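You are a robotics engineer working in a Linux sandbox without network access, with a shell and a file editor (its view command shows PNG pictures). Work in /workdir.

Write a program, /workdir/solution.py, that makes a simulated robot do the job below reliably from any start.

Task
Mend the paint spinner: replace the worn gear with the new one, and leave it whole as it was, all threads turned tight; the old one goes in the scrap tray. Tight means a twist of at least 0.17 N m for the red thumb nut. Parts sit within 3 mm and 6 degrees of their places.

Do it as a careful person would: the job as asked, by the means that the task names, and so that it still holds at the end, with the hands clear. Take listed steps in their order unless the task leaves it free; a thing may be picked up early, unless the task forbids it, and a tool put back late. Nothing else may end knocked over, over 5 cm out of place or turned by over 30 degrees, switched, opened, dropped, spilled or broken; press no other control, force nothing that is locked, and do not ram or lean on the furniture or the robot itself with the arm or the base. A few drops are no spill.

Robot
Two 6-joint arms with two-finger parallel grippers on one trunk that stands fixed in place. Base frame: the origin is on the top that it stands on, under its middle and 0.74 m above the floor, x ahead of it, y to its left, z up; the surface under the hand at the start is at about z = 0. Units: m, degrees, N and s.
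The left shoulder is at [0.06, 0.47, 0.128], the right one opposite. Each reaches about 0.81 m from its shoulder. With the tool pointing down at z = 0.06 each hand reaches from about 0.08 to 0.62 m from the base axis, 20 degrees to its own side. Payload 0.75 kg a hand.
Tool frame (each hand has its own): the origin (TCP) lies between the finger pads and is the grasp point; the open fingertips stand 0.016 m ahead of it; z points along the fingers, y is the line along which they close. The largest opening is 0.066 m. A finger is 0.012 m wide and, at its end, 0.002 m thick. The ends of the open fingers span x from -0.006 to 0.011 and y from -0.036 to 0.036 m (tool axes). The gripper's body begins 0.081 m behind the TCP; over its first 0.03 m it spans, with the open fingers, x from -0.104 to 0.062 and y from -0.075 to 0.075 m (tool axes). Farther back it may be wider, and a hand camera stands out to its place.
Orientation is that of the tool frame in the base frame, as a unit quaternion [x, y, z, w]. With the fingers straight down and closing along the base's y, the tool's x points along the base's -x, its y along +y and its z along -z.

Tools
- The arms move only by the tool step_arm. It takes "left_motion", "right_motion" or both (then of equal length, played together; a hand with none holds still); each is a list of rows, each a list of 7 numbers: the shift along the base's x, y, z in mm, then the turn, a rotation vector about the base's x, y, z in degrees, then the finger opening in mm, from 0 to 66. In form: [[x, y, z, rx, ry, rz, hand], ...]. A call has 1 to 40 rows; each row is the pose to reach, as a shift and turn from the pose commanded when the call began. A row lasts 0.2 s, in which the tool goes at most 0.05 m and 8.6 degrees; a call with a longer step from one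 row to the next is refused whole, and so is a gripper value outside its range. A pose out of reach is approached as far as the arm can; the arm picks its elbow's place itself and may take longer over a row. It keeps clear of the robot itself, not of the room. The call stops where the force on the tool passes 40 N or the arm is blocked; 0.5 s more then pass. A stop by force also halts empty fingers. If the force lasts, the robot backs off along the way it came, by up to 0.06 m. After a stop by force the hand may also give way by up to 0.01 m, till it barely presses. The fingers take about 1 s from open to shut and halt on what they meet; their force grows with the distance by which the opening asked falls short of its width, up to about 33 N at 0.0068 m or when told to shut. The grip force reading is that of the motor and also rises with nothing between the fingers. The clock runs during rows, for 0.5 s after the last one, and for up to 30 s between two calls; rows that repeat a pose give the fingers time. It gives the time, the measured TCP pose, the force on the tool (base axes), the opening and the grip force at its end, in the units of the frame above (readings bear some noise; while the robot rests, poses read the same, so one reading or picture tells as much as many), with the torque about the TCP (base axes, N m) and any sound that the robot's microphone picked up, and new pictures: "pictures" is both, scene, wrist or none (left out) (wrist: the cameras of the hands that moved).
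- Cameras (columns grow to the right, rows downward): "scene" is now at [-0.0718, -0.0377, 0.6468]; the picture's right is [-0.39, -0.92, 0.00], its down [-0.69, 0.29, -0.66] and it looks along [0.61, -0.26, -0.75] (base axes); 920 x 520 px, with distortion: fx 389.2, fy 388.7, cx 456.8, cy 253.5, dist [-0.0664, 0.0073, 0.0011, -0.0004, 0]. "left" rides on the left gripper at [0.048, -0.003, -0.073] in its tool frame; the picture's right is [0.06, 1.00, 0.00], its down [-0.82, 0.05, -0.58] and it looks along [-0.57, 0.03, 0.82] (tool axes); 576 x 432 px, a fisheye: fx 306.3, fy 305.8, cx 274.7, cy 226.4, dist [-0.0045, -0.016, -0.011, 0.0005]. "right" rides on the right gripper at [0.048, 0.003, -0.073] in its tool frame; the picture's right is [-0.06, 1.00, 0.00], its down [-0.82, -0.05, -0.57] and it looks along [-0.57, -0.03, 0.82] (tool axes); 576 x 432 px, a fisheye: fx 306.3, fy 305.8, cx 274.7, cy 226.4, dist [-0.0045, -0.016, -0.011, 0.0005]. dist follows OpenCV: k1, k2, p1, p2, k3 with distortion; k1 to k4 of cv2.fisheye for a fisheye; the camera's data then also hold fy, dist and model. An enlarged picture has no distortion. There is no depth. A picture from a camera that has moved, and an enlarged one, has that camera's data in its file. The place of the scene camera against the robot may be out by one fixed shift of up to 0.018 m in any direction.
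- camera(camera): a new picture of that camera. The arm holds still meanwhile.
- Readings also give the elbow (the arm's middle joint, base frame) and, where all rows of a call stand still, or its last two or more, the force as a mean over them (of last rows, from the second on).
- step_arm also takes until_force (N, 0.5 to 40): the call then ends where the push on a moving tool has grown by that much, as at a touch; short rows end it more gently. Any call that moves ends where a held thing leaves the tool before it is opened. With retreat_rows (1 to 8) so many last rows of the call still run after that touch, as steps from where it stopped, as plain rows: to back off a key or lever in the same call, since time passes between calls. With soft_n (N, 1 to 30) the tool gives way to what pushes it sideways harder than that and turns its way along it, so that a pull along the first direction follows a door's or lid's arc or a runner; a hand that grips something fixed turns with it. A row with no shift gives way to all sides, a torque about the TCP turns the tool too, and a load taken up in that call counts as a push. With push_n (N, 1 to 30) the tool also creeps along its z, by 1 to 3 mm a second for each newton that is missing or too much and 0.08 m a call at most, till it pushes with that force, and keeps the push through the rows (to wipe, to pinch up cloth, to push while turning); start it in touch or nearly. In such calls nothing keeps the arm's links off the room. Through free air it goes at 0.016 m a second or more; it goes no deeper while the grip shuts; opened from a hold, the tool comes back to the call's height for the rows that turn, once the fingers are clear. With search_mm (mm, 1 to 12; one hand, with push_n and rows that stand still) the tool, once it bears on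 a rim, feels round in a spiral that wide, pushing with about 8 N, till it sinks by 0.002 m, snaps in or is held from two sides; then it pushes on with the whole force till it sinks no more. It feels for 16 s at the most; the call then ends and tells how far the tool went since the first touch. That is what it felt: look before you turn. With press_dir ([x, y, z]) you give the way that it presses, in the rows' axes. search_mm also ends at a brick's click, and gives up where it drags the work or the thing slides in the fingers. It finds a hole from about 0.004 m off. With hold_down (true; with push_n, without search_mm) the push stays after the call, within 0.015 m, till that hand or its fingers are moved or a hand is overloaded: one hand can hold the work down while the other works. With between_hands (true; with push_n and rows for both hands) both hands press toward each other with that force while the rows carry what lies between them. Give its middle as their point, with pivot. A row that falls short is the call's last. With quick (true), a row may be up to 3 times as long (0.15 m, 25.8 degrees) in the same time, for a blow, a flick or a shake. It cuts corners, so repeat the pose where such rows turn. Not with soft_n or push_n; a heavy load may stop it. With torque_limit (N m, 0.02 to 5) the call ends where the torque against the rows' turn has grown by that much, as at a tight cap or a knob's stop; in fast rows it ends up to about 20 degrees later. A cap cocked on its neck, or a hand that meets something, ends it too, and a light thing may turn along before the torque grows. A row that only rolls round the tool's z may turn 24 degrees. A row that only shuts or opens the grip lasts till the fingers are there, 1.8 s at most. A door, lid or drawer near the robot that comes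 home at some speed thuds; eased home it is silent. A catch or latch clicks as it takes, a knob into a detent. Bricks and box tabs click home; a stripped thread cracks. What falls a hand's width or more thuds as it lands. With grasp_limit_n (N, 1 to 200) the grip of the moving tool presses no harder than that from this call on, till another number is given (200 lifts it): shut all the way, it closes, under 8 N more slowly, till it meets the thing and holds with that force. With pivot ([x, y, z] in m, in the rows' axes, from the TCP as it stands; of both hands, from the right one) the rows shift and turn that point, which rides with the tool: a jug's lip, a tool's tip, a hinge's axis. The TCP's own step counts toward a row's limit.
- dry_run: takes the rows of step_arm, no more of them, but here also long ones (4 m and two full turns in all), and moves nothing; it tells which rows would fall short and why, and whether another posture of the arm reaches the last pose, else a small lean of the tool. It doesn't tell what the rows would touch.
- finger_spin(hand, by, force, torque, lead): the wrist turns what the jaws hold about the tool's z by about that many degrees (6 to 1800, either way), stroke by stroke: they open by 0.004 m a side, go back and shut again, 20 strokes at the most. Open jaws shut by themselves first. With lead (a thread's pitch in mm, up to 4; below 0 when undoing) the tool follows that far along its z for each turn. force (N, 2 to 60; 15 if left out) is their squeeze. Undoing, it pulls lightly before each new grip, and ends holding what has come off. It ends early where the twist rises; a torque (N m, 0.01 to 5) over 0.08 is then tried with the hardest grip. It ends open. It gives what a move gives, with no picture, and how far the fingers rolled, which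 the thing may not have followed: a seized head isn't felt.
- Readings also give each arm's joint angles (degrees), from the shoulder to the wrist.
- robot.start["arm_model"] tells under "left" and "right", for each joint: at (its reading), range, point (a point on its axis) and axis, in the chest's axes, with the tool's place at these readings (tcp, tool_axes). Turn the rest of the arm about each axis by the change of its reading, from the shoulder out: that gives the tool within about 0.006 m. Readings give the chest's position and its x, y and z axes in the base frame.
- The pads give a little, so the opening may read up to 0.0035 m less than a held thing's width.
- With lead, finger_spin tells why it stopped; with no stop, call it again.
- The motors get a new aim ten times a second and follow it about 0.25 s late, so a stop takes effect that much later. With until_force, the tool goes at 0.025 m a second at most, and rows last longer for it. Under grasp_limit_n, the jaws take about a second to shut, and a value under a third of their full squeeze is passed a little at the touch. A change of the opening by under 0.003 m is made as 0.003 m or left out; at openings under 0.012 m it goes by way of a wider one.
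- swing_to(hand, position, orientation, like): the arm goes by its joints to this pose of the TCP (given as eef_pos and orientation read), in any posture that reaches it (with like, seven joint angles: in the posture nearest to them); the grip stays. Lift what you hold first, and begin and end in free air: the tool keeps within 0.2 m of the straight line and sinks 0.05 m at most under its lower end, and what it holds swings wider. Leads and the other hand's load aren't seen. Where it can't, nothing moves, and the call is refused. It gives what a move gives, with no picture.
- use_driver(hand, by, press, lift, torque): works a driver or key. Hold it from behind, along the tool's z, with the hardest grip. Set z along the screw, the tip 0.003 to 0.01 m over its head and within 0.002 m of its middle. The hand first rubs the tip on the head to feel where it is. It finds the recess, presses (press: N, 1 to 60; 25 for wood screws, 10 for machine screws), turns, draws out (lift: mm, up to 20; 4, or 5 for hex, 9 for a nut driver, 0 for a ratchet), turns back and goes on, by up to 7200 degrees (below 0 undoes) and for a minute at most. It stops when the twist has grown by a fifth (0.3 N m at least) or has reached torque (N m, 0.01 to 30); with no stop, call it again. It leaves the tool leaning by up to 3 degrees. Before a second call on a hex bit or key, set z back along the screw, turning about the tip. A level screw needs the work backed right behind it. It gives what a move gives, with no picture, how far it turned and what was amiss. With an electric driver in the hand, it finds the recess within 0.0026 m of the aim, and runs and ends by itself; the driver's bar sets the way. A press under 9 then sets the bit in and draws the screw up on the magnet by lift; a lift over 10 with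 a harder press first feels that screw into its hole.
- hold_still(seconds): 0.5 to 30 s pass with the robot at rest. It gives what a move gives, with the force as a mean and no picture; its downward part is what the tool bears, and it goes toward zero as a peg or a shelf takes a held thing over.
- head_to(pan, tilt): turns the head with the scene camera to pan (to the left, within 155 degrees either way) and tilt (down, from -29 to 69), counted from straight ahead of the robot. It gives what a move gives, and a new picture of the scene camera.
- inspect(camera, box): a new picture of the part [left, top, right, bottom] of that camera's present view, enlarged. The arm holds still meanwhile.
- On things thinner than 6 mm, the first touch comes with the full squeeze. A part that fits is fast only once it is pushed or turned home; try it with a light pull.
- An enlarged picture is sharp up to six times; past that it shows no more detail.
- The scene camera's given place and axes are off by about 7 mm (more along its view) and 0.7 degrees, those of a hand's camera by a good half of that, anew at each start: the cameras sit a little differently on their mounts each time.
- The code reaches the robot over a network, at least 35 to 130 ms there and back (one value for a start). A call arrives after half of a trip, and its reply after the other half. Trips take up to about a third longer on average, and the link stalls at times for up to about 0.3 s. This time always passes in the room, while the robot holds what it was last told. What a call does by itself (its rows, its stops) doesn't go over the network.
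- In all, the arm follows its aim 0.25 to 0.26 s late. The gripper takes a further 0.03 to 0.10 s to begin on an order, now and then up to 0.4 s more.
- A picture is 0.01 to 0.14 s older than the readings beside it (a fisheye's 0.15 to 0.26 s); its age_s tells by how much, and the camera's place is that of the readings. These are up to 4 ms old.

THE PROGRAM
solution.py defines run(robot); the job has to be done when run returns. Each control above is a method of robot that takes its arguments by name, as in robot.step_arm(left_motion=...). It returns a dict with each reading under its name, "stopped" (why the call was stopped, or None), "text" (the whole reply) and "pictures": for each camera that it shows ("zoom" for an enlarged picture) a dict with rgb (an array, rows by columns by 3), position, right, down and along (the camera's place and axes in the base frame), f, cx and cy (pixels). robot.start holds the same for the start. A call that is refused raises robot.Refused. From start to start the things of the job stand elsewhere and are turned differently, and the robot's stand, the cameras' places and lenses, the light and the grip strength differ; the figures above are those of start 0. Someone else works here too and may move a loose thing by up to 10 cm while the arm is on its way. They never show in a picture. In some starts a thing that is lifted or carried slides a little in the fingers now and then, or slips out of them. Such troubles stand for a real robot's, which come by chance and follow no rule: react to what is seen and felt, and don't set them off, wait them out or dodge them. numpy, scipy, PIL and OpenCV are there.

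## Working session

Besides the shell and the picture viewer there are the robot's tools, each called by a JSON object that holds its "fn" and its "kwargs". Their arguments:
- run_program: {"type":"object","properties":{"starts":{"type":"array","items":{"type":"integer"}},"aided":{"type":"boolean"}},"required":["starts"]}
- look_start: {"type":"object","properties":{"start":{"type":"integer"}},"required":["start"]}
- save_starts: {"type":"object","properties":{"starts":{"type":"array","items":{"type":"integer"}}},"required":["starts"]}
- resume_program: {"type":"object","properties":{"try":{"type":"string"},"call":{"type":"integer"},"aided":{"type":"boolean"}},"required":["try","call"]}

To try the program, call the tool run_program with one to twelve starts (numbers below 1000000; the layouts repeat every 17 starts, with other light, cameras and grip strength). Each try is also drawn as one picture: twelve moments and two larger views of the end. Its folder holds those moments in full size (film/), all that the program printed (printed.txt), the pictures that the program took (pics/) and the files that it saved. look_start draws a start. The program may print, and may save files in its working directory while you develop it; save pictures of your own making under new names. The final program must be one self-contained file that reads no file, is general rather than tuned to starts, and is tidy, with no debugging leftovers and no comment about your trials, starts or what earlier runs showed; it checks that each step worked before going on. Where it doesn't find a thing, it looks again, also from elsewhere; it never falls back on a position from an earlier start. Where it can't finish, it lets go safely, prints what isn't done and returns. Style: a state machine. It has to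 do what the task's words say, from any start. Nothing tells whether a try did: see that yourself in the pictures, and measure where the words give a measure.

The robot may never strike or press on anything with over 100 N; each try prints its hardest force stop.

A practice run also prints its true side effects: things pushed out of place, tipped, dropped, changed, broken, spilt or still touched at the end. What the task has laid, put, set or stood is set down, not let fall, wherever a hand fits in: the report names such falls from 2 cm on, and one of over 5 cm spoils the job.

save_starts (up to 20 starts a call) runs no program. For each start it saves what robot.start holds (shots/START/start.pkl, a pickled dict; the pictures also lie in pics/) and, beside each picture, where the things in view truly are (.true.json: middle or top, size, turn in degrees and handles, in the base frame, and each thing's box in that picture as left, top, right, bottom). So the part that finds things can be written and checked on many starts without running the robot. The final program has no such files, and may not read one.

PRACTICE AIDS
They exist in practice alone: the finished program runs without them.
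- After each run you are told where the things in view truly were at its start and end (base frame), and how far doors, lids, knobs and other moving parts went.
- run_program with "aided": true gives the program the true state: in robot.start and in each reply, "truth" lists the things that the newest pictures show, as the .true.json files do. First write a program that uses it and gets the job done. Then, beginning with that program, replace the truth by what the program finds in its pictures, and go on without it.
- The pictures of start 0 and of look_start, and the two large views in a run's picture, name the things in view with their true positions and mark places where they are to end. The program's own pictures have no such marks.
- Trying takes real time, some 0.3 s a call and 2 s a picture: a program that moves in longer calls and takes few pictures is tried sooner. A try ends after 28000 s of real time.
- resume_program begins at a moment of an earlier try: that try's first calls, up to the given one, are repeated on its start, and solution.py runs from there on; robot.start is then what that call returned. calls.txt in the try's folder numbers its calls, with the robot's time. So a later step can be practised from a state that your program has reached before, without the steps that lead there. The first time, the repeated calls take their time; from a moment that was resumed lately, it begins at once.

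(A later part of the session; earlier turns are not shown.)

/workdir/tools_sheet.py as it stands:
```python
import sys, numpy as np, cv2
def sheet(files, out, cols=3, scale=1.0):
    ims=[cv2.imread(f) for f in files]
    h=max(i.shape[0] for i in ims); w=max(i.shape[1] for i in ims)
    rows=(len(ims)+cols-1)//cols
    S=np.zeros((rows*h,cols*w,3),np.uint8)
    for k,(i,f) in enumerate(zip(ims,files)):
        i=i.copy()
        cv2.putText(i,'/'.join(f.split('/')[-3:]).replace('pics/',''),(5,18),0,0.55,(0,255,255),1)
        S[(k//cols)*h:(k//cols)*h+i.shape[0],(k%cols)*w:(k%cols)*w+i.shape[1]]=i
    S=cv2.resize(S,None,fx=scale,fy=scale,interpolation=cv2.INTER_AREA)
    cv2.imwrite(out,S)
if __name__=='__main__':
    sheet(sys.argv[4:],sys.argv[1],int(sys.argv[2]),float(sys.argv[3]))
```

```bash
cd /workdir; sed -n '/STATE SCREW_ON/,$p' runs/019_start0/printed.txt | cut -c1-200 | grep -v see | tail -n +20 | head -90
```

```text
[418 618s]     grip [299.3 -77.4 100.5] e [-1.3  -0.49  0.07 -0.14  0.08 -0.19] w 23.1 F [-2.4, -4.3, 0.2] q7 -159.7 wound -0.096 tw -0.04
[419 621s]     roll [300.4 -78.6  99.8] e [-0.19 -1.69  0.26 -0.35 -0.06  0.79] w 22.6 F [-0.7, -1.1, -0.2] q7 159.3 wound 0.015 tw -0.05
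[420 622s]     grip [300.7 -77.7  99.9] e [ 0.11 -0.79  0.37 -0.12 -0.17  0.22] w 33.8 F [1.8, 1.2, -0.3] q7 159.9 wound -0.048 tw -0.07
[421 626s]     roll [300.2 -77.7 100.3] e [-0.39 -0.8   0.77 -0.1  -0.03 -0.8 ] w 33.8 F [-1.3, -1.8, -1.4] q7 -159.1 wound -0.156 tw 0.05
[424 628s]     grip [300.3 -77.7 100.4] e [-0.29 -0.8   0.87 -0.1  -0.03 -0.33] w 23.1 F [0.7, 2.4, 0.6] q7 -159.6 wound -0.104 tw 0.03
[425 631s]     roll [300.7 -77.3  99.6] e [ 0.11 -0.4   0.96  0.13 -0.12  0.47] w 22.6 F [2.2, 1.7, 0.6] q7 159.5 wound -0.010 tw -0.09
[426 632s]     grip [300.7 -77.3  99.6] e [ 0.11 -0.39  0.96  0.04 -0.19 -0.1 ] w 33.8 F [0.8, 1.0, -0.4] q7 160.2 wound -0.081 tw -0.10
[427 636s]     roll [300.7 -77.2 100. ] e [ 0.11 -0.3   1.36  0.15 -0.07 -0.44] w 33.8 F [1.0, 2.0, -0.3] q7 -159.6 wound -0.107 tw 0.06
[430 638s]     grip [301.2 -77.7 100. ] e [ 0.61 -0.8   1.37  0.07 -0.22 -0.19] w 22.9 F [2.3, 2.1, 0.0] q7 -159.8 wound -0.082 tw -0.02
[431 641s]     roll [301.  -76.8  99.1] e [ 0.41  0.11  1.36  0.2  -0.21  0.63] w 22.6 F [1.6, 1.4, 1.2] q7 159.4 wound 0.005 tw -0.13
[432 642s]     grip [301.3 -76.3  99.1] e [ 0.71  0.61  1.36  0.19 -0.37  0.06] w 33.8 F [2.7, 4.3, 1.1] q7 160.1 wound -0.070 tw -0.07
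[433 646s]     roll [299.7 -77.2  99.2] e [-0.89 -0.29  1.44  0.01  0.   -0.55] w 33.8 F [-1.3, -1.4, -1.2] q7 -159.4 wound -0.131 tw 0.05
[436 648s]     grip [300.9 -77.6  99.2] e [ 0.31 -0.7   1.45  0.04 -0.11 -0.08] w 23.2 F [-0.6, -1.5, -0.3] q7 -159.9 wound -0.069 tw -0.02
[437 652s]     roll [300.5 -76.6  98.4] e [-0.09  0.31  1.55  0.2  -0.21  0.63] w 22.6 F [0.6, 0.8, 0.2] q7 159.4 wound -0.002 tw -0.09
[438 652s]     grip [300.6 -77.4  98.1] e [ 0.01 -0.49  1.24 -0.05 -0.26  0.15] w 33.8 F [-1.1, -2.0, -0.7] q7 160.0 wound -0.062 tw -0.04
[439 656s]     roll [300.8 -76.5  98.6] e [ 0.21  0.41  1.75  0.33 -0.25 -0.8 ] w 33.8 F [0.8, 3.3, 0.8] q7 -159.2 wound -0.155 tw 0.06
[442 658s]     grip [301.7 -77.5  98.3] e [ 1.11 -0.6   1.45  0.22 -0.29 -0.33] w 22.8 F [1.1, 1.1, -0.6] q7 -159.7 wound -0.092 tw -0.04
[443 662s]     roll [304.3 -77.4  97.8] e [ 3.72 -0.51  1.85  0.57 -0.5   0.22] w 22.8 F [5.0, 6.3, -0.2] q7 159.4 wound -0.001 tw -0.21
[444 663s]     grip [303.2 -77.9  97.7] e [ 2.62 -1.    1.74  0.43 -0.32 -0.35] w 33.8 F [3.8, 5.3, 0.2] q7 160.0 wound -0.067 tw -0.10
[445 667s]     roll [301.7 -79.3  97.8] e [ 1.12 -2.41  1.82  0.    0.   -0.69] w 33.8 F [-0.3, -0.7, 0.4] q7 -159.6 wound -0.108 tw 0.09
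[448 669s]     grip [304.4 -81.4  97.6] e [ 3.82 -4.51  1.63 -0.26 -0.32 -0.54] w 24.4 F [3.3, 1.4, 3.4] q7 -159.9 wound -0.078 tw 0.04
[449 672s] !! step_arm stopped in row 8 (right hand): the held thing left the tool; the commanded pose is now the measured one [] {}
[450 673s]     roll [294.7 -86.1 103.6] e [-0.7  -2.6  -1.41 -0.51  0.    0.15] w 0.0 F [1.9, 2.9, -3.0] q7 3.0 wound -0.095 tw 0.02
SCREW_ON: the arm stopped short (stopped in row 8 (right hand): the held thing left the tool; the commanded pose is now the measured one)
[450 673s] STATE RECOVER  real 1719
[452 675s]     grip [294.5 -86.8 104.5] e [-0.2 -0.7  0.9 -0.  -0.  -0. ] w 22.1 F [1.2, 1.8, -0.3] q7 3.0 wound -0.060 tw 0.02
[453 676s]     move [294.6 -87.2 133.7] e [-0.08 -1.11 -0.11 -0.   -0.26  0.07] w 22.1 F [0.9, 2.3, 0.5]
[453 676s] STATE SCREW_ON  real 1725
[454 678s]     move [305.3 -82.3 133.8] e [ 0.53 -2.44 -0.05  0.03 -0.21 -0.09] w 22.1 F [-2.1, -4.6, -2.0]
[456 680s]     move [301.9 -83.3 132.6] e [-1.8  -0.84 -1.05 -0.23  0.02  0.14] w 22.1 F [-2.3, -2.6, -2.7]
[459 688s]     move [300.3 -69.5 133.2] e [ 0.37  0.28 -0.36  0.1  -0.01 -0.17] w 46.0 F [3.4, 4.7, 1.1]
[460 691s]     settle [299.1 -69.7 112.8] e [-0.44 -1.05 -1.32 -0.34 -0.06 -0.01] w 46.0 F [2.8, 4.1, -0.2]
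[462 695s]     settle [301.9 -65.8 115.4] e [ 0.88  1.31  1.24  0.45 -0.12  0.02] w 46.0 F [3.8, 5.5, 0.6]
[463 698s]     settle [300.6 -66.7 113.3] e [-0.43  0.42 -0.86  0.13 -0.23  0.02] w 46.0 F [4.8, 6.3, 0.5]
[465 701s]     settle [300.8 -67.7 115.3] e [-0.13 -0.55  1.54 -0.05  0.03 -0.01] w 46.0 F [0.1, -0.8, -0.3]
[467 702s]     press [301.2 -68.1  96.2] e [ 0.71 -0.21  0.1  -0.07 -0.13 -0.1 ] w 46.0 F [-1.1, -0.8, 1.5]
[471 706s]     grip [300.7 -68.5  96. ] e [-0.5  -0.4  -0.21 -0.14  0.07 -0.11] w 24.0 F [-2.5, -2.4, -0.1] q7 -160.0 wound -0.089 tw 0.05
[472 709s] !! step_arm stopped in row 8 (right hand): the held thing left the tool; the commanded pose is now the measured one [] {}
[473 710s]     roll [297.3 -78.3  99.4] e [-0.8  -2.6  -2.02 -0.6   0.23  0.21] w 0.0 F [-1.2, 1.3, -4.2] q7 8.2 wound -0.089 tw 0.06
SCREW_ON: the arm stopped short (stopped in row 8 (right hand): the held thing left the tool; the commanded pose is now the measured one)
[473 710s] STATE RECOVER  real 1803
[475 712s]     grip [297.4 -79.4 100.9] e [ 0.1  -1.1   1.5  -0.11 -0.05  0.  ] w 22.1 F [-1.4, -2.6, 0.1] q7 8.2 wound -0.072 tw 0.01
[476 713s]     move [297.4 -79.1 134. ] e [ 0.12 -0.81  0.37 -0.31  0.11  0.11] w 22.1 F [1.6, 1.9, -0.4]
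[476 713s] STATE SCREW_ON  real 1807
[477 714s]     move [303.1 -67.1 133.3] e [ 1.24 -0.83 -0.34 -0.24  0.11 -0.16] w 22.1 F [3.1, 5.8, 1.6]
[479 716s]     move [300.7 -67.6 133.4] e [-0.11  0.97 -0.51 -0.04 -0.08 -0.19] w 22.1 F [3.5, 7.0, 0.6]
[482 724s]     move [304.3 -60.1 133.2] e [ 1.13 -0.78 -0.69 -0.07 -0.07 -0.16] w 46.0 F [3.9, 5.5, 2.1]
[483 727s]     settle [302.  -60.9 110.2] e [-1.54 -2.26 -3.33 -0.55  0.44 -0.27] w 46.0 F [-0.3, -1.8, -3.3]
[485 730s]     settle [306.4 -56.9 115.5] e [ 1.68  2.11  1.52  0.28 -0.26  0.14] w 46.0 F [4.2, 7.3, 1.1]
[486 733s]     settle [304.8 -59.4 113.4] e [ 0.08 -0.39 -0.5  -0.04 -0.   -0.11] w 46.0 F [2.6, 5.7, 0.4]
[488 737s]     settle [304.2 -57.3 116. ] e [-0.76  0.9   1.76  0.23 -0.03  0.  ] w 46.0 F [0.2, 1.6, 0.7]
[489 740s]     settle [305.5 -58.  114.6] e [ 0.54  0.19  0.36  0.12 -0.07  0.26] w 46.0 F [2.2, 5.4, 0.5]
[491 742s]     press [304.2 -60.6  94.9] e [-0.36 -1.72 -2.3  -0.33  0.09 -0.2 ] w 46.0 F [-3.0, -5.8, 0.9]
[495 746s]     grip [303.5 -60.3  94.4] e [-0.7   0.3  -0.51 -0.14  0.07  0.11] w 23.8 F [2.8, 6.6, 0.7] q7 -160.2 wound -0.069 tw -0.12
[496 750s]     roll [305.7 -62.5  94.3] e [ 1.51 -1.91 -0.01 -0.17  0.1   0.05] w 23.4 F [0.1, -2.1, 0.1] q7 159.7 wound -0.035 tw -0.24
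[497 750s]     grip [305.7 -62.5  94.3] e [ 1.51 -1.91 -0.01 -0.17  0.1   0.05] w 34.3 F [0.9, 2.4, 0.1] q7 159.7 wound -0.035 tw -0.03
[498 754s]     roll [305.9 -62.7  94.5] e [ 1.71 -2.1   0.19 -0.21 -0.07 -1.07] w 34.3 F [-1.8, -3.3, -2.2] q7 -159.1 wound -0.167 tw 0.06
[500 754s] STATE TIGHTEN  real 1915
[501 756s]     grip [305.4 -62.9  94.7] e [ 1.21 -2.3   0.39 -0.36  0.   -0.71] w 22.3 F [-3.7, -5.7, 0.0] q7 -159.4 wound -0.132 tw 0.06
[502 757s]     roll [305.4 -62.9  94.7] e [ 1.21 -2.3   0.39 -0.44  0.01  0.84] w 22.3 F [1.5, 1.3, 0.3] q7 -156.9 wound 0.035 tw -0.41
[503 758s]     roll [305.4 -62.9  94.7] e [ 1.21 -2.3   0.39 -0.53  0.    0.88] w 22.3 F [1.8, 2.1, 1.4] q7 -154.3 wound 0.035 tw -0.47
[504 759s]     roll [305.4 -62.8  94.7] e [ 1.21 -2.2   0.39 -0.37 -0.06  0.91] w 22.3 F [1.6, 0.3, 1.4] q7 -151.9 wound 0.041 tw -0.50
[505 760s]     roll [305.4 -62.8  94.7] e [ 1.2  -2.2   0.39 -0.46 -0.06  1.29] w 22.3 F [4.6, 4.7, 2.7] q7 -149.7 wound 0.078 tw -0.57
[506 760s]     roll [305.4 -62.8  94.7] e [ 1.21 -2.2   0.39 -0.44 -0.04  0.85] w 22.3 F [-1.4, -2.4, -0.3] q7 -147.1 wound 0.032 tw -0.54
[507 761s]     roll [305.2 -63.   94.7] e [ 1.01 -2.4   0.39 -0.42 -0.01  1.08] w 22.3 F [-0.6, -4.5, 0.1] q7 -144.8 wound 0.058 tw -0.60
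[508 762s]     roll [305.2 -63.   94.7] e [ 1.01 -2.4   0.39 -0.4   0.01  1.08] w 22.5 F [5.8, 5.3, 2.6] q7 -142.5 wound 0.061 tw -0.61
[509 763s]     roll [305.4 -62.9  94.7] e [ 1.2  -2.3   0.39 -0.48 -0.1   1.06] w 22.6 F [4.8, 6.1, 3.1] q7 -140.1 wound 0.051 tw -0.58
[510 764s]     roll [305.3 -62.9  94.7] e [ 1.1  -2.3   0.4  -0.45 -0.19  1.03] w 22.6 F [-0.1, -2.5, 0.1] q7 -137.7 wound 0.041 tw -0.61
[511 764s]     roll [305.7 -62.8  94.7] e [ 1.5  -2.2   0.4  -0.43 -0.16  1.3 ] w 22.9 F [4.1, 3.3, 1.8] q7 -135.5 wound 0.077 tw -0.64
[512 765s]     roll [305.4 -62.9  94.7] e [ 1.2  -2.3   0.39 -0.42 -0.03  1.16] w 22.9 F [-2.6, -4.8, 0.8] q7 -133.3 wound 0.068 tw -0.61
[513 766s]     roll [305.4 -63.   94.7] e [ 1.2  -2.4   0.39 -0.4  -0.12  1.21] w 23.1 F [2.0, 2.4, 1.1] q7 -131.0 wound 0.069 tw -0.53
[514 767s]     roll [306.  -62.9  94.5] e [ 1.8  -2.3   0.2  -0.38 -0.21  1.03] w 23.2 F [4.3, 4.5, 2.1] q7 -128.6 wound 0.050 tw -0.58
[515 768s]     roll [306.  -63.1  94.6] e [ 1.8  -2.5   0.29 -0.36 -0.08  1.02] w 23.4 F [-2.1, -5.6, -0.2] q7 -126.3 wound 0.059 tw -0.51
[516 768s]     roll [306.3 -63.2  94.6] e [ 2.1  -2.6   0.29 -0.46 -0.17  1.04] w 23.6 F [-0.3, -2.6, 0.1] q7 -124.0 wound 0.057 tw -0.51
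[517 769s]     roll [306.4 -63.4  94.5] e [ 2.21 -2.81  0.19 -0.44 -0.03  0.86] w 23.6 F [-1.0, -3.9, -0.9] q7 -121.6 wound 0.049 tw -0.49
[518 770s]     roll [306.7 -63.9  94.8] e [ 2.51 -3.31  0.49 -0.42 -0.12  0.41] w 23.6 F [3.1, 3.0, 1.7] q7 -118.7 wound 0.001 tw -0.27
[519 771s]     roll [307.1 -64.1  94.8] e [ 2.91 -3.51  0.49 -0.41 -0.1   1.3 ] w 23.6 F [2.7, -0.7, 0.3] q7 -116.8 wound 0.107 tw -0.60
[520 772s]     roll [306.8 -64.3  94.8] e [ 2.61 -3.71  0.49 -0.51 -0.07  1.23] w 23.4 F [3.3, 1.0, 1.5] q7 -114.8 wound 0.095 tw -0.69
[521 772s]     roll [306.7 -64.5  94.5] e [ 2.5  -3.91  0.19 -0.5  -0.16  1.15] w 23.4 F [4.7, 3.3, 1.8] q7 -112.7 wound 0.080 tw -0.72
[522 773s]     roll [306.7 -64.5  94.5] e [ 2.5  -3.91  0.19 -0.49 -0.14  1.44] w 23.4 F [-0.6, -4.0, 0.2] q7 -110.9 wound 0.114 tw -0.70
[523 774s]     roll [306.5 -64.5  94.5] e [ 2.31 -3.91  0.19 -0.57  0.01  1.41] w 23.4 F [0.6, -4.5, -0.1] q7 -109.1 wound 0.114 tw -0.76
[524 775s]     roll [306.8 -64.8  94.5] e [ 2.61 -4.21  0.19 -0.57 -0.09  0.55] w 22.9 F [1.7, -2.3, 0.7] q7 -106.4 wound 0.020 tw -0.37
[525 776s]     roll [307.5 -65.1  94.6] e [ 3.31 -4.51  0.29 -0.57 -0.17  0.56] w 22.6 F [0.0, -4.8, 0.6] q7 -103.8 wound 0.026 tw -0.40
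[526 777s]     roll [307.9 -65.5  94.6] e [ 3.71 -4.91  0.29 -0.66 -0.12  0.73] w 22.3 F [0.7, -3.3, 0.1] q7 -101.4 wound 0.051 tw -0.46
[527 777s]     roll [308.2 -66.   94.7] e [ 4.01 -5.42  0.39 -0.76 -0.07  0.64] w 22.1 F [0.0, -2.6, -0.4] q7 -99.0 wound 0.049 tw -0.44
[528 778s]     roll [308.6 -66.4  94.7] e [ 4.41 -5.82  0.39 -0.77 -0.15  0.36] w 21.9 F [1.9, -1.4, -0.4] q7 -96.3 wound 0.019 tw -0.41
[529 779s]     roll [309.  -66.9  94.6] e [ 4.81 -6.33  0.28 -0.72 -0.    0.31] w 21.9 F [-1.0, -6.2, 0.4] q7 -93.8 wound 0.033 tw -0.44
[530 780s]     roll [309.2 -67.2  94.6] e [ 5.01 -6.62  0.28 -0.84 -0.05  0.47] w 21.9 F [0.1, -5.0, 0.1] q7 -91.3 wound 0.047 tw -0.38
[531 781s]     roll [309.2 -67.5  94.4] e [ 5.01 -6.93  0.18 -0.93  0.02  0.86] w 21.6 F [-0.6, -5.4, -0.2] q7 -89.3 wound 0.093 tw -0.53
[532 781s]     roll [308.5 -67.3  94.5] e [ 4.31 -6.73  0.27 -0.87  0.15  0.7 ] w 21.6 F [0.7, -3.0, 1.6] q7 -87.2 wound 0.076 tw -0.67
```

```bash
cd /workdir; for s in 1 2 7 8; do echo == $s; grep -n -v '^\[' runs/019_start$s/printed.txt | cut -c1-220; grep '!!' runs/019_start$s/printed.txt | cut -c1-220; done; ls runs/019_start8 | grep -v -E '^(v0|ck)'
```

```text
== 1
250:FIT: the spinner is not where it should be
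279:FIT: the spinner is not where it should be
316:FIT: the spinner is not where it should be
330:FIT: the spinner is not where it should be
372:FIT: the spinner is not where it should be
387:Not done: fit the new gear, fit the black gear, fit the bridge, fit the platter, fit the red nut, tighten the nut, put the spinner back.
== 2
50:UNSCREW: the arm stopped short (stopped in row 4 (right hand): the held thing left the tool; the commanded pose is now the measured one)
64:UNSCREW: the fingers have not got the red nut
218:PICK: the fingers have not got the black gear
309:FIT: the spinner is not where it should be
323:FIT: the spinner is not where it should be
338:Not done: fit the new gear, fit the black gear, fit the bridge, fit the platter, fit the red nut, tighten the nut.
[49 75s] !! step_arm stopped in row 4 (right hand): the held thing left the tool; the commanded pose is now the measured one [] {}
== 7
133:PICK: the arm stopped short (stopped in row 10 (right hand): the held thing left the tool; the commanded pose is now the measured one)
401:FIT: the platter missed its pin
415:FIT: the platter missed its pin
438:PICK: the platter is not where it should be
450:PICK: the arm stopped short (stopped in row 9 (right hand): the arm was blocked (upper arm on something outside); the commanded pose is now the measured one)
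454:Not done: fit the platter, fit the red nut, tighten the nut, put the spinner back.
[131 195s] !! step_arm stopped in row 10 (right hand): the held thing left the tool; the commanded pose is now the measured one [] {}
[408 599s] !! step_arm stopped in row 9 (right hand): the arm was blocked (upper arm on something outside); the commanded pose is now the measured one [] {}
== 8
237:FIT: the spinner is not where it should be
348:PICK: the arm stopped short (stopped in row 10 (right hand): the held thing left the tool; the commanded pose is now the measured one)
395:PICK: the arm stopped short (stopped in row 9 (right hand): the arm was blocked (upper arm on something outside); the commanded pose is now the measured one)
406:PICK: the arm stopped short (stopped in row 9 (right hand): the arm was blocked (upper arm on something outside); the commanded pose is now the measured one)
417:PICK: the arm stopped short (stopped in row 9 (right hand): the arm was blocked (upper arm on something outside); the commanded pose is now the measured one)
421:Not done: fit the platter, fit the red nut, tighten the nut.
[321 459s] !! step_arm stopped in row 10 (right hand): the held thing left the tool; the commanded pose is now the measured one [] {}
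[363 525s] !! step_arm stopped in row 9 (right hand): the arm was blocked (upper arm on something outside); the commanded pose is now the measured one [] {}
[373 545s] !! step_arm stopped in row 9 (right hand): the arm was blocked (upper arm on something outside); the commanded pose is now the measured one [] {}
[383 565s] !! step_arm stopped in row 9 (right hand): the arm was blocked (upper arm on something outside); the commanded pose is now the measured one [] {}
calls.txt
film
film.png
pics
printed.txt
solution.py
```

```bash
cd /workdir; grep -B12 -A32 'held thing left' runs/019_start8/printed.txt | cut -c1-200 | head -70; echo; grep -B8 -A22 'held thing left' runs/019_start7/printed.txt | cut -c1-200 | head -50
```

```text
[308 434s] STATE PICK bridge real 1132
[309 437s]     move [144.8 -48.3 135.8] e [-1.71 -0.49  0.67 -0.44 -0.04  0.14] w 41.1 F [-1.1, -2.4, -2.3]
[310 437s]   see bridge m 0.97 [148.2 -51.    1.1] tilt [-1.1  0.3] yaw -90.2 d [ 0.2 -0.2 -0.3] 0.3s
[311 439s]     move [146.2 -47.6 135.6] e [ 0.55  0.25  0.51 -0.22  0.08 -0.33] w 49.1 F [0.9, 0.8, -0.9]
[312 442s]     settle [149.  -45.4  32.2] e [ 0.39 -0.35 -0.94 -0.56 -0.06 -0.19] w 49.1 F [0.4, -4.3, -1.9]
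[313 442s]   see bridge m 0.95 [147.8 -50.9   1.2] tilt [-0.1  0.3] yaw -90.2 d [-0.4  0.1  0.2] 0.3s
[314 446s]     settle [147.1 -44.5  32.4] e [-1.42  0.39 -0.9  -0.06 -0.02  0.03] w 49.1 F [1.6, 3.0, -2.3]
[315 449s]     settle [149.9 -45.1  33.1] e [ 1.4  -0.22 -0.18  0.18 -0.11  0.11] w 49.1 F [2.0, 7.3, -1.2]
[316 452s]     settle [148.3 -43.3  35.2] e [-0.18  1.57  1.91  0.19  0.22 -0.22] w 49.1 F [-0.1, 4.5, -0.4]
[317 452s]   see bridge m 0.96 [147.2 -50.6   0.9] tilt [0.1 0.2] yaw -90.3 d [-0.6  0.3 -0.4] 0.3s
[318 453s]     press [148.  -48.   18.7] e [ 0.27  0.61  1.48  0.24 -0.1  -0.05] w 49.1 F [-0.9, -0.9, 2.2]
[320 456s]     grip [148.5 -49.3  18.5] e [ 0.5  -1.3  -0.22 -0.25 -0.08  0.08] w 27.4 F [1.1, 0.2, -0.1] q7 -11.5 wound -0.107 tw -0.04
[321 459s] !! step_arm stopped in row 10 (right hand): the held thing left the tool; the commanded pose is now the measured one [] {}
[322 460s]     move [148.4 -52.7 125.9] e [-0.19 -3.5  -5.08 -0.97  0.17 -0.  ] w 0.0 F [0.5, 0.4, -4.0]
PICK: the arm stopped short (stopped in row 10 (right hand): the held thing left the tool; the commanded pose is now the measured one)
[322 460s] STATE RECOVER bridge real 1171
[324 462s]     grip [148.6 -53.1 127.2] e [ 0.21 -0.4   1.32  0.24  0.07  0.16] w 21.9 F [-0.6, 0.4, -1.0] q7 -12.0 wound -0.081 tw 0.09
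[324 462s] STATE PICK bridge real 1174
[325 463s]     move [149.  -48.2 136.7] e [ 1.65 -0.6   1.56 -0.02  0.08  0.23] w 21.9 F [-0.1, -1.2, 0.0]
[326 463s]   see bridge m 0.99 [143.2 -50.3   1.1] tilt [-0.2  0.3] yaw -87.7 d [-4.   0.2  0.2] 0.3s
[327 464s]     move [144.  -47.2 135.9] e [ 1.37 -0.    0.77  0.09  0.23  0.06] w 49.0 F [1.9, 4.0, 0.6]
[328 468s]     settle [144.8 -44.9  32.4] e [ 1.15 -0.52 -0.75 -0.    0.02 -0.04] w 49.0 F [0.5, 1.5, -0.4]
[329 468s]   see bridge m 0.96 [143.2 -49.9   1.1] tilt [0.  0.2] yaw -87.7 d [0.  0.4 0. ] 0.3s
[330 470s]     press [144.2 -48.7  19.1] e [ 1.16 -1.25 -0.66 -0.13  0.07 -0.04] w 49.0 F [-0.6, -4.9, 2.3]
[332 472s]     grip [144.3 -49.4  19. ] e [ 0.1  -0.7  -0.12 -0.32 -0.    0.16] w 27.4 F [0.7, 2.5, -0.8] q7 -13.5 wound -0.089 tw -0.01
[333 475s]     move [144.3 -49.1 135. ] e [ 0.08 -0.44 -0.14 -0.09  0.02  0.19] w 27.4 F [0.1, 3.0, -2.0]
[334 475s]   see bridge m 0.63 [143.6 -50.  117.1] tilt [5.  0.2] yaw -87.7 d [ 0.5 -0.4 -0. ] 4.1s
[334 475s]   hold [ 0.7  0.8 17.9] tilt [-0.3  5.1] yaw 0.1
[334 475s] STATE FIT bridge real 1200
[335 481s]     move [316.7 -45.3 134.2] e [ 3.16 -2.01 -0.95 -0.13  0.27 -0.21] w 27.4 F [2.3, 1.8, -0.3]
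[336 481s]   see spinner m 0.69 [313.5 -45.2   8.4] tilt [-0.1 -0.6] yaw -92.6 d [ 0.3  0.5 -0.1] 2.6s
[337 485s]     move [304.8 -45.5 134.9] e [-1.54 -0.52 -0.31  0.08  0.12  0.34] w 27.4 F [0.7, 2.6, -0.3]
[338 485s]   see bridge m 0.95 [306.6 -46.2 117.4] tilt [-4.6 -0.4] yaw -92.4 d [ 1.  -0.1  0.5] 0.3s
[338 485s]   hold [ 0.8 -0.3 17.5] tilt [-0.3  0.5] yaw 0.2
[339 485s]   see spinner m 0.70 [313.6 -45.    8.4] tilt [-0.  -0.7] yaw -92.7 d [ 0.1  0.2 -0.1] 0.6s
[340 489s]     settle [312.4 -47.  113.5] e [-0.94 -1.91 -2.5  -0.63  0.33  0.17] w 27.4 F [-0.9, -4.3, -3.2]
[341 489s]   see bridge m 0.92 [312.6 -47.4  95.9] tilt [-0.7 -0.9] yaw -92.4 d [-0.2  0.2 -0.1] 0.3s
[341 489s]   hold [ 0.6 -0.  17.6] tilt [-0.4 -0. ] yaw 0.1
[342 489s]   see spinner m 0.66 [313.5 -44.9   8.4] tilt [-0.3 -0.1] yaw -92.4 d [-0.1  0.1 -0. ] 1.3s
[343 494s]     settle [313.6 -43.3 116.7] e [ 0.58  0.87  0.65  0.35 -0.04  0.19] w 27.4 F [5.0, 8.1, 1.6]
[344 497s]     settle [313.3 -44.3 117.7] e [ 0.27 -0.12  1.63 -0.05 -0.11 -0.21] w 27.4 F [0.9, 1.1, -0.6]
[345 497s]   see bridge m 0.92 [313.6 -44.9 100.2] tilt [-0.8 -0.8] yaw -92.6 d [ 0.  -0.2  0.1] 0.3s
[345 497s]   hold [ 0.8 -0.1 17.5] tilt [-0.3  0.1] yaw 0.2
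[346 497s]   see spinner m 0.73 [313.4 -45.    8.3] tilt [-0.1 -0.4] yaw -92.7 d [-0.  -0.1 -0.1] 0.2s
[347 499s]     press [312.8 -44.6  98.6] e [ 0.13  0.17 -0.54 -0.03 -0.01 -0.29] w 27.4 F [-2.2, -2.9, 0.7]
[348 500s]     press [312.9 -45.   88.8] e [-0.34 -0.18  0.2   0.34 -0.04 -0.26] w 27.4 F [6.0, 12.1, -0.5]
[349 502s]     press [313.3 -44.9  77.5] e [ 0.04 -0.16 -1.32  0.18  0.13 -0.17] w 27.4 F [-0.9, 0.8, 2.7]

[122 182s]   see platter m 1.00 [274.5  -5.   57. ] tilt [ 0.  -0.1] yaw -17.4 d [-0.2  0.3  0.2] 0.1s
[123 183s]     move [276.9  -4.2 138.5] e [ 1.29 -1.39  4.93  0.53  0.04 -0.22] w 45.9 F [-0.7, -2.0, -1.1]
[124 183s]   see platter m 1.00 [274.6  -5.1  57. ] tilt [ 0.  -0.1] yaw -17.4 d [ 0.1 -0.1 -0. ] 0.1s
[125 184s]     move [276.9  -5.3 138.6] e [ 1.19 -2.34  5.08  0.33 -0.08 -0.21] w 54.0 F [-3.3, -6.8, -1.8]
[126 188s]     settle [276.9  -0.3 103.7] e [ 0.73  1.37  4.69  0.76 -0.18 -0.03] w 54.0 F [4.0, 7.6, 1.3]
[127 188s]   see platter m 1.00 [274.3  -5.4  56.3] tilt [ 0.  -0.1] yaw -17.5 d [-0.2 -0.3 -0.7] 0.2s
[128 189s]     press [275.9  -3.7  77.9] e [ 0.42 -0.41  0.81  0.05 -0.12 -0.06] w 54.0 F [-2.5, -5.7, 1.5]
[130 192s]     grip [275.6  -4.4  77.9] e [-0.31 -0.7   0.08 -0.16  0.03  0.1 ] w 31.4 F [-0.1, -0.6, -0.7] q7 -0.1 wound -0.064 tw -0.02
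[131 195s] !! step_arm stopped in row 10 (right hand): the held thing left the tool; the commanded pose is now the measured one [] {}
[132 196s]     move [273.5  -5.9 123.2] e [-0.9  -1.59 -2.8  -0.34  0.32  0.03] w 0.0 F [2.5, 5.1, -4.0]
PICK: the arm stopped short (stopped in row 10 (right hand): the held thing left the tool; the commanded pose is now the measured one)
[132 196s] STATE RECOVER platter real 607
[134 198s]     grip [272.4  -5.8 123.9] e [-1.11  0.09  0.73  0.03  0.16  0.  ] w 21.8 F [0.4, 2.7, 0.4] q7 -0.2 wound -0.077 tw 0.02
[135 199s]     move [273.3  -5.9 134.9] e [-0.2   0.02  1.38  0.32 -0.06 -0.05] w 21.8 F [1.7, 2.8, 0.2]
[135 199s] STATE PICK platter real 612
[136 200s]     move [275.1  -2.5 133.3] e [-0.28  0.65 -0.25 -0.05  0.13 -0.23] w 21.8 F [4.3, 8.8, 1.1]
[137 200s]   see platter m 1.00 [275.5  -4.3  56.2] tilt [-0.1 -0.2] yaw -16.9 d [ 1.2  1.  -0.1] 0.2s
[138 202s]     move [275.4  -2.8 132.8] e [-1.   -0.47  0.04 -0.15  0.17 -0.17] w 21.8 F [0.5, 1.9, -0.8]
[139 202s]   see platter m 1.00 [274.4  -5.   56.9] tilt [ 0.1 -0.1] yaw -17.0 d [-1.1 -0.7  0.6] 0.2s
[140 203s]     move [275.5  -2.5 132.7] e [-0.1   0.33 -0.06  0.06 -0.15  0.07] w 54.0 F [4.0, 9.0, 1.9]
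[141 207s]     settle [276.1  -0.9 100.9] e [-0.01  0.77  2.06  0.17 -0.18 -0.05] w 54.0 F [4.1, 4.7, 0.8]
[142 207s]   see platter m 1.00 [274.4  -5.4  56.8] tilt [ 0.1 -0.1] yaw -17.0 d [-0.1 -0.4 -0. ] 0.2s
[143 208s]     press [274.7  -3.5  77.6] e [-0.81 -0.55 -2.3  -0.23  0.14 -0.14] w 54.0 F [-3.6, -7.2, 0.6]
[145 211s]     grip [275.2  -3.2  77.6] e [ 0.51  0.32  0.02  0.1   0.06 -0.1 ] w 31.4 F [0.6, 1.8, 0.1] q7 0.1 wound -0.082 tw 0.01
[146 214s]     move [274.8  -4.9 129.3] e [ 0.14 -1.47 -3.45 -0.49 -0.   -0.04] w 31.4 F [-0.1, -0.4, -3.0]
[147 214s]   see platter m 1.00 [273.8  -7.8 108.4] tilt [0.2 0.5] yaw -16.9 d [-0.2 -0.4 -0.2] 0.2s
[147 214s]   hold [ 2.7 -0.3 20.9] tilt [-0.3  0. ] yaw -8.1
[147 214s] STATE PARK platter real 663
[148 218s]     move [ 380.4 -328.   130.5] e [ 0.23 -1.42 -2.22 -0.01  0.03 -0.06] w 31.4 F [2.2, -0.4, -3.0]
[149 218s]   see platter m 1.00 [ 380.  -330.4  109.6] tilt [-0.1 -0. ] yaw -90.1 d [-0.3  0.4 -0.1] 0.2s
[149 218s]   hold [ 2.4  0.  21. ] tilt [-0.4 -0.1] yaw -8.0
[150 219s]     move [ 379.2 -328.6   34.2] e [-1.21 -1.07 -1.52 -0.16  0.44 -0.27] w 31.4 F [-0.9, 0.1, -2.3]
[151 220s]     press [ 379.9 -328.4   30.1] e [-0.55 -0.88 -1.59 -0.04  0.25 -0.23] w 31.4 F [0.9, 0.8, 3.6]
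```

```bash
cd /workdir; cat rl.py | head -40; python3 tools_sheet.py view/s.png 4 0.5 $(for s in 0 1 2 5; do ls runs/019_start$s/v*_new.png | head -1; ls runs/019_start$s/v*_worn.png | tail -1;  ls runs/019_start$s/v*_spinner.png | sed -n '6p'; done)
```

```text
"""replay stored locate calls: rl.py glob [-d]"""
from vt import *
import sys,glob,os
THINGS={t.name:t for t in (BASE,NUT,PLATTER,BRIDGE,BLACK,WORN,NEW,TRAY)}
IDX={}
def stored(f):
    d,hid,name,guess,spread,swivel,T=pickle.load(open(f,'rb')); v=View.__new__(View); v.__dict__.update(d)
    n=int(os.path.basename(f)[1:5]); run=os.path.dirname(f)
    if os.path.exists(f[:-4]+'.png'): g=f[:-4]+'.json'
    else: g=oldpic(run,n,v)
    v.rgb=cv2.imread(g[:-5]+'.png')[...,::-1].copy()
    v.log=np.log(v.rgb.astype(np.float32)+25); v.hidden=np.unpackbits(hid)[:v.rgb.shape[0]*v.rgb.shape[1]].reshape(v.rgb.shape[:2])
    return v,THINGS[name],guess,spread,swivel,T
if __name__=='__main__':
    ims=[]; stat={}
    for f in sorted(sum([glob.glob(a) for a in sys.argv[1:] if a[0]!='-'],[])):
        v,th,g,sp,sw,T=stored(f); t0=time.time(); U=locate(v,th,sw if isinstance(sw,(list,tuple)) else [g],sp,0); m=0 if U is None else v.match(U,th.fine if sp>8 else join(th.fine,*th.rims)); dt=time.time()-t0
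        d=9 if T is None or U is None else norm((U-T)[:3,3]); stat.setdefault(th.name,[]).append((m,dt))
        if '-q' not in sys.argv or m<.62 or d>.4: print(f[5:],'old %.2f'%(0 if T is None else v.match(T,th.fine)),'new %.2f'%m,U is not None and desc(U),U is not None and (U-g)[:3,3],'moved %.1f %.1fs'%(d,dt))
        if '-d' in sys.argv: ims.append(draw(v,g if U is None else U,th.fine,1))
    for k,x in stat.items(): x=np.array(x); print(k,len(x),np.percentile(x[:,0],[0,10,50,100]),'t',np.percentile(x[:,1],[50,100]))
    if ims: tile(ims,min(4,len(ims)),k=min(1,2.8/min(4,len(ims))))
```

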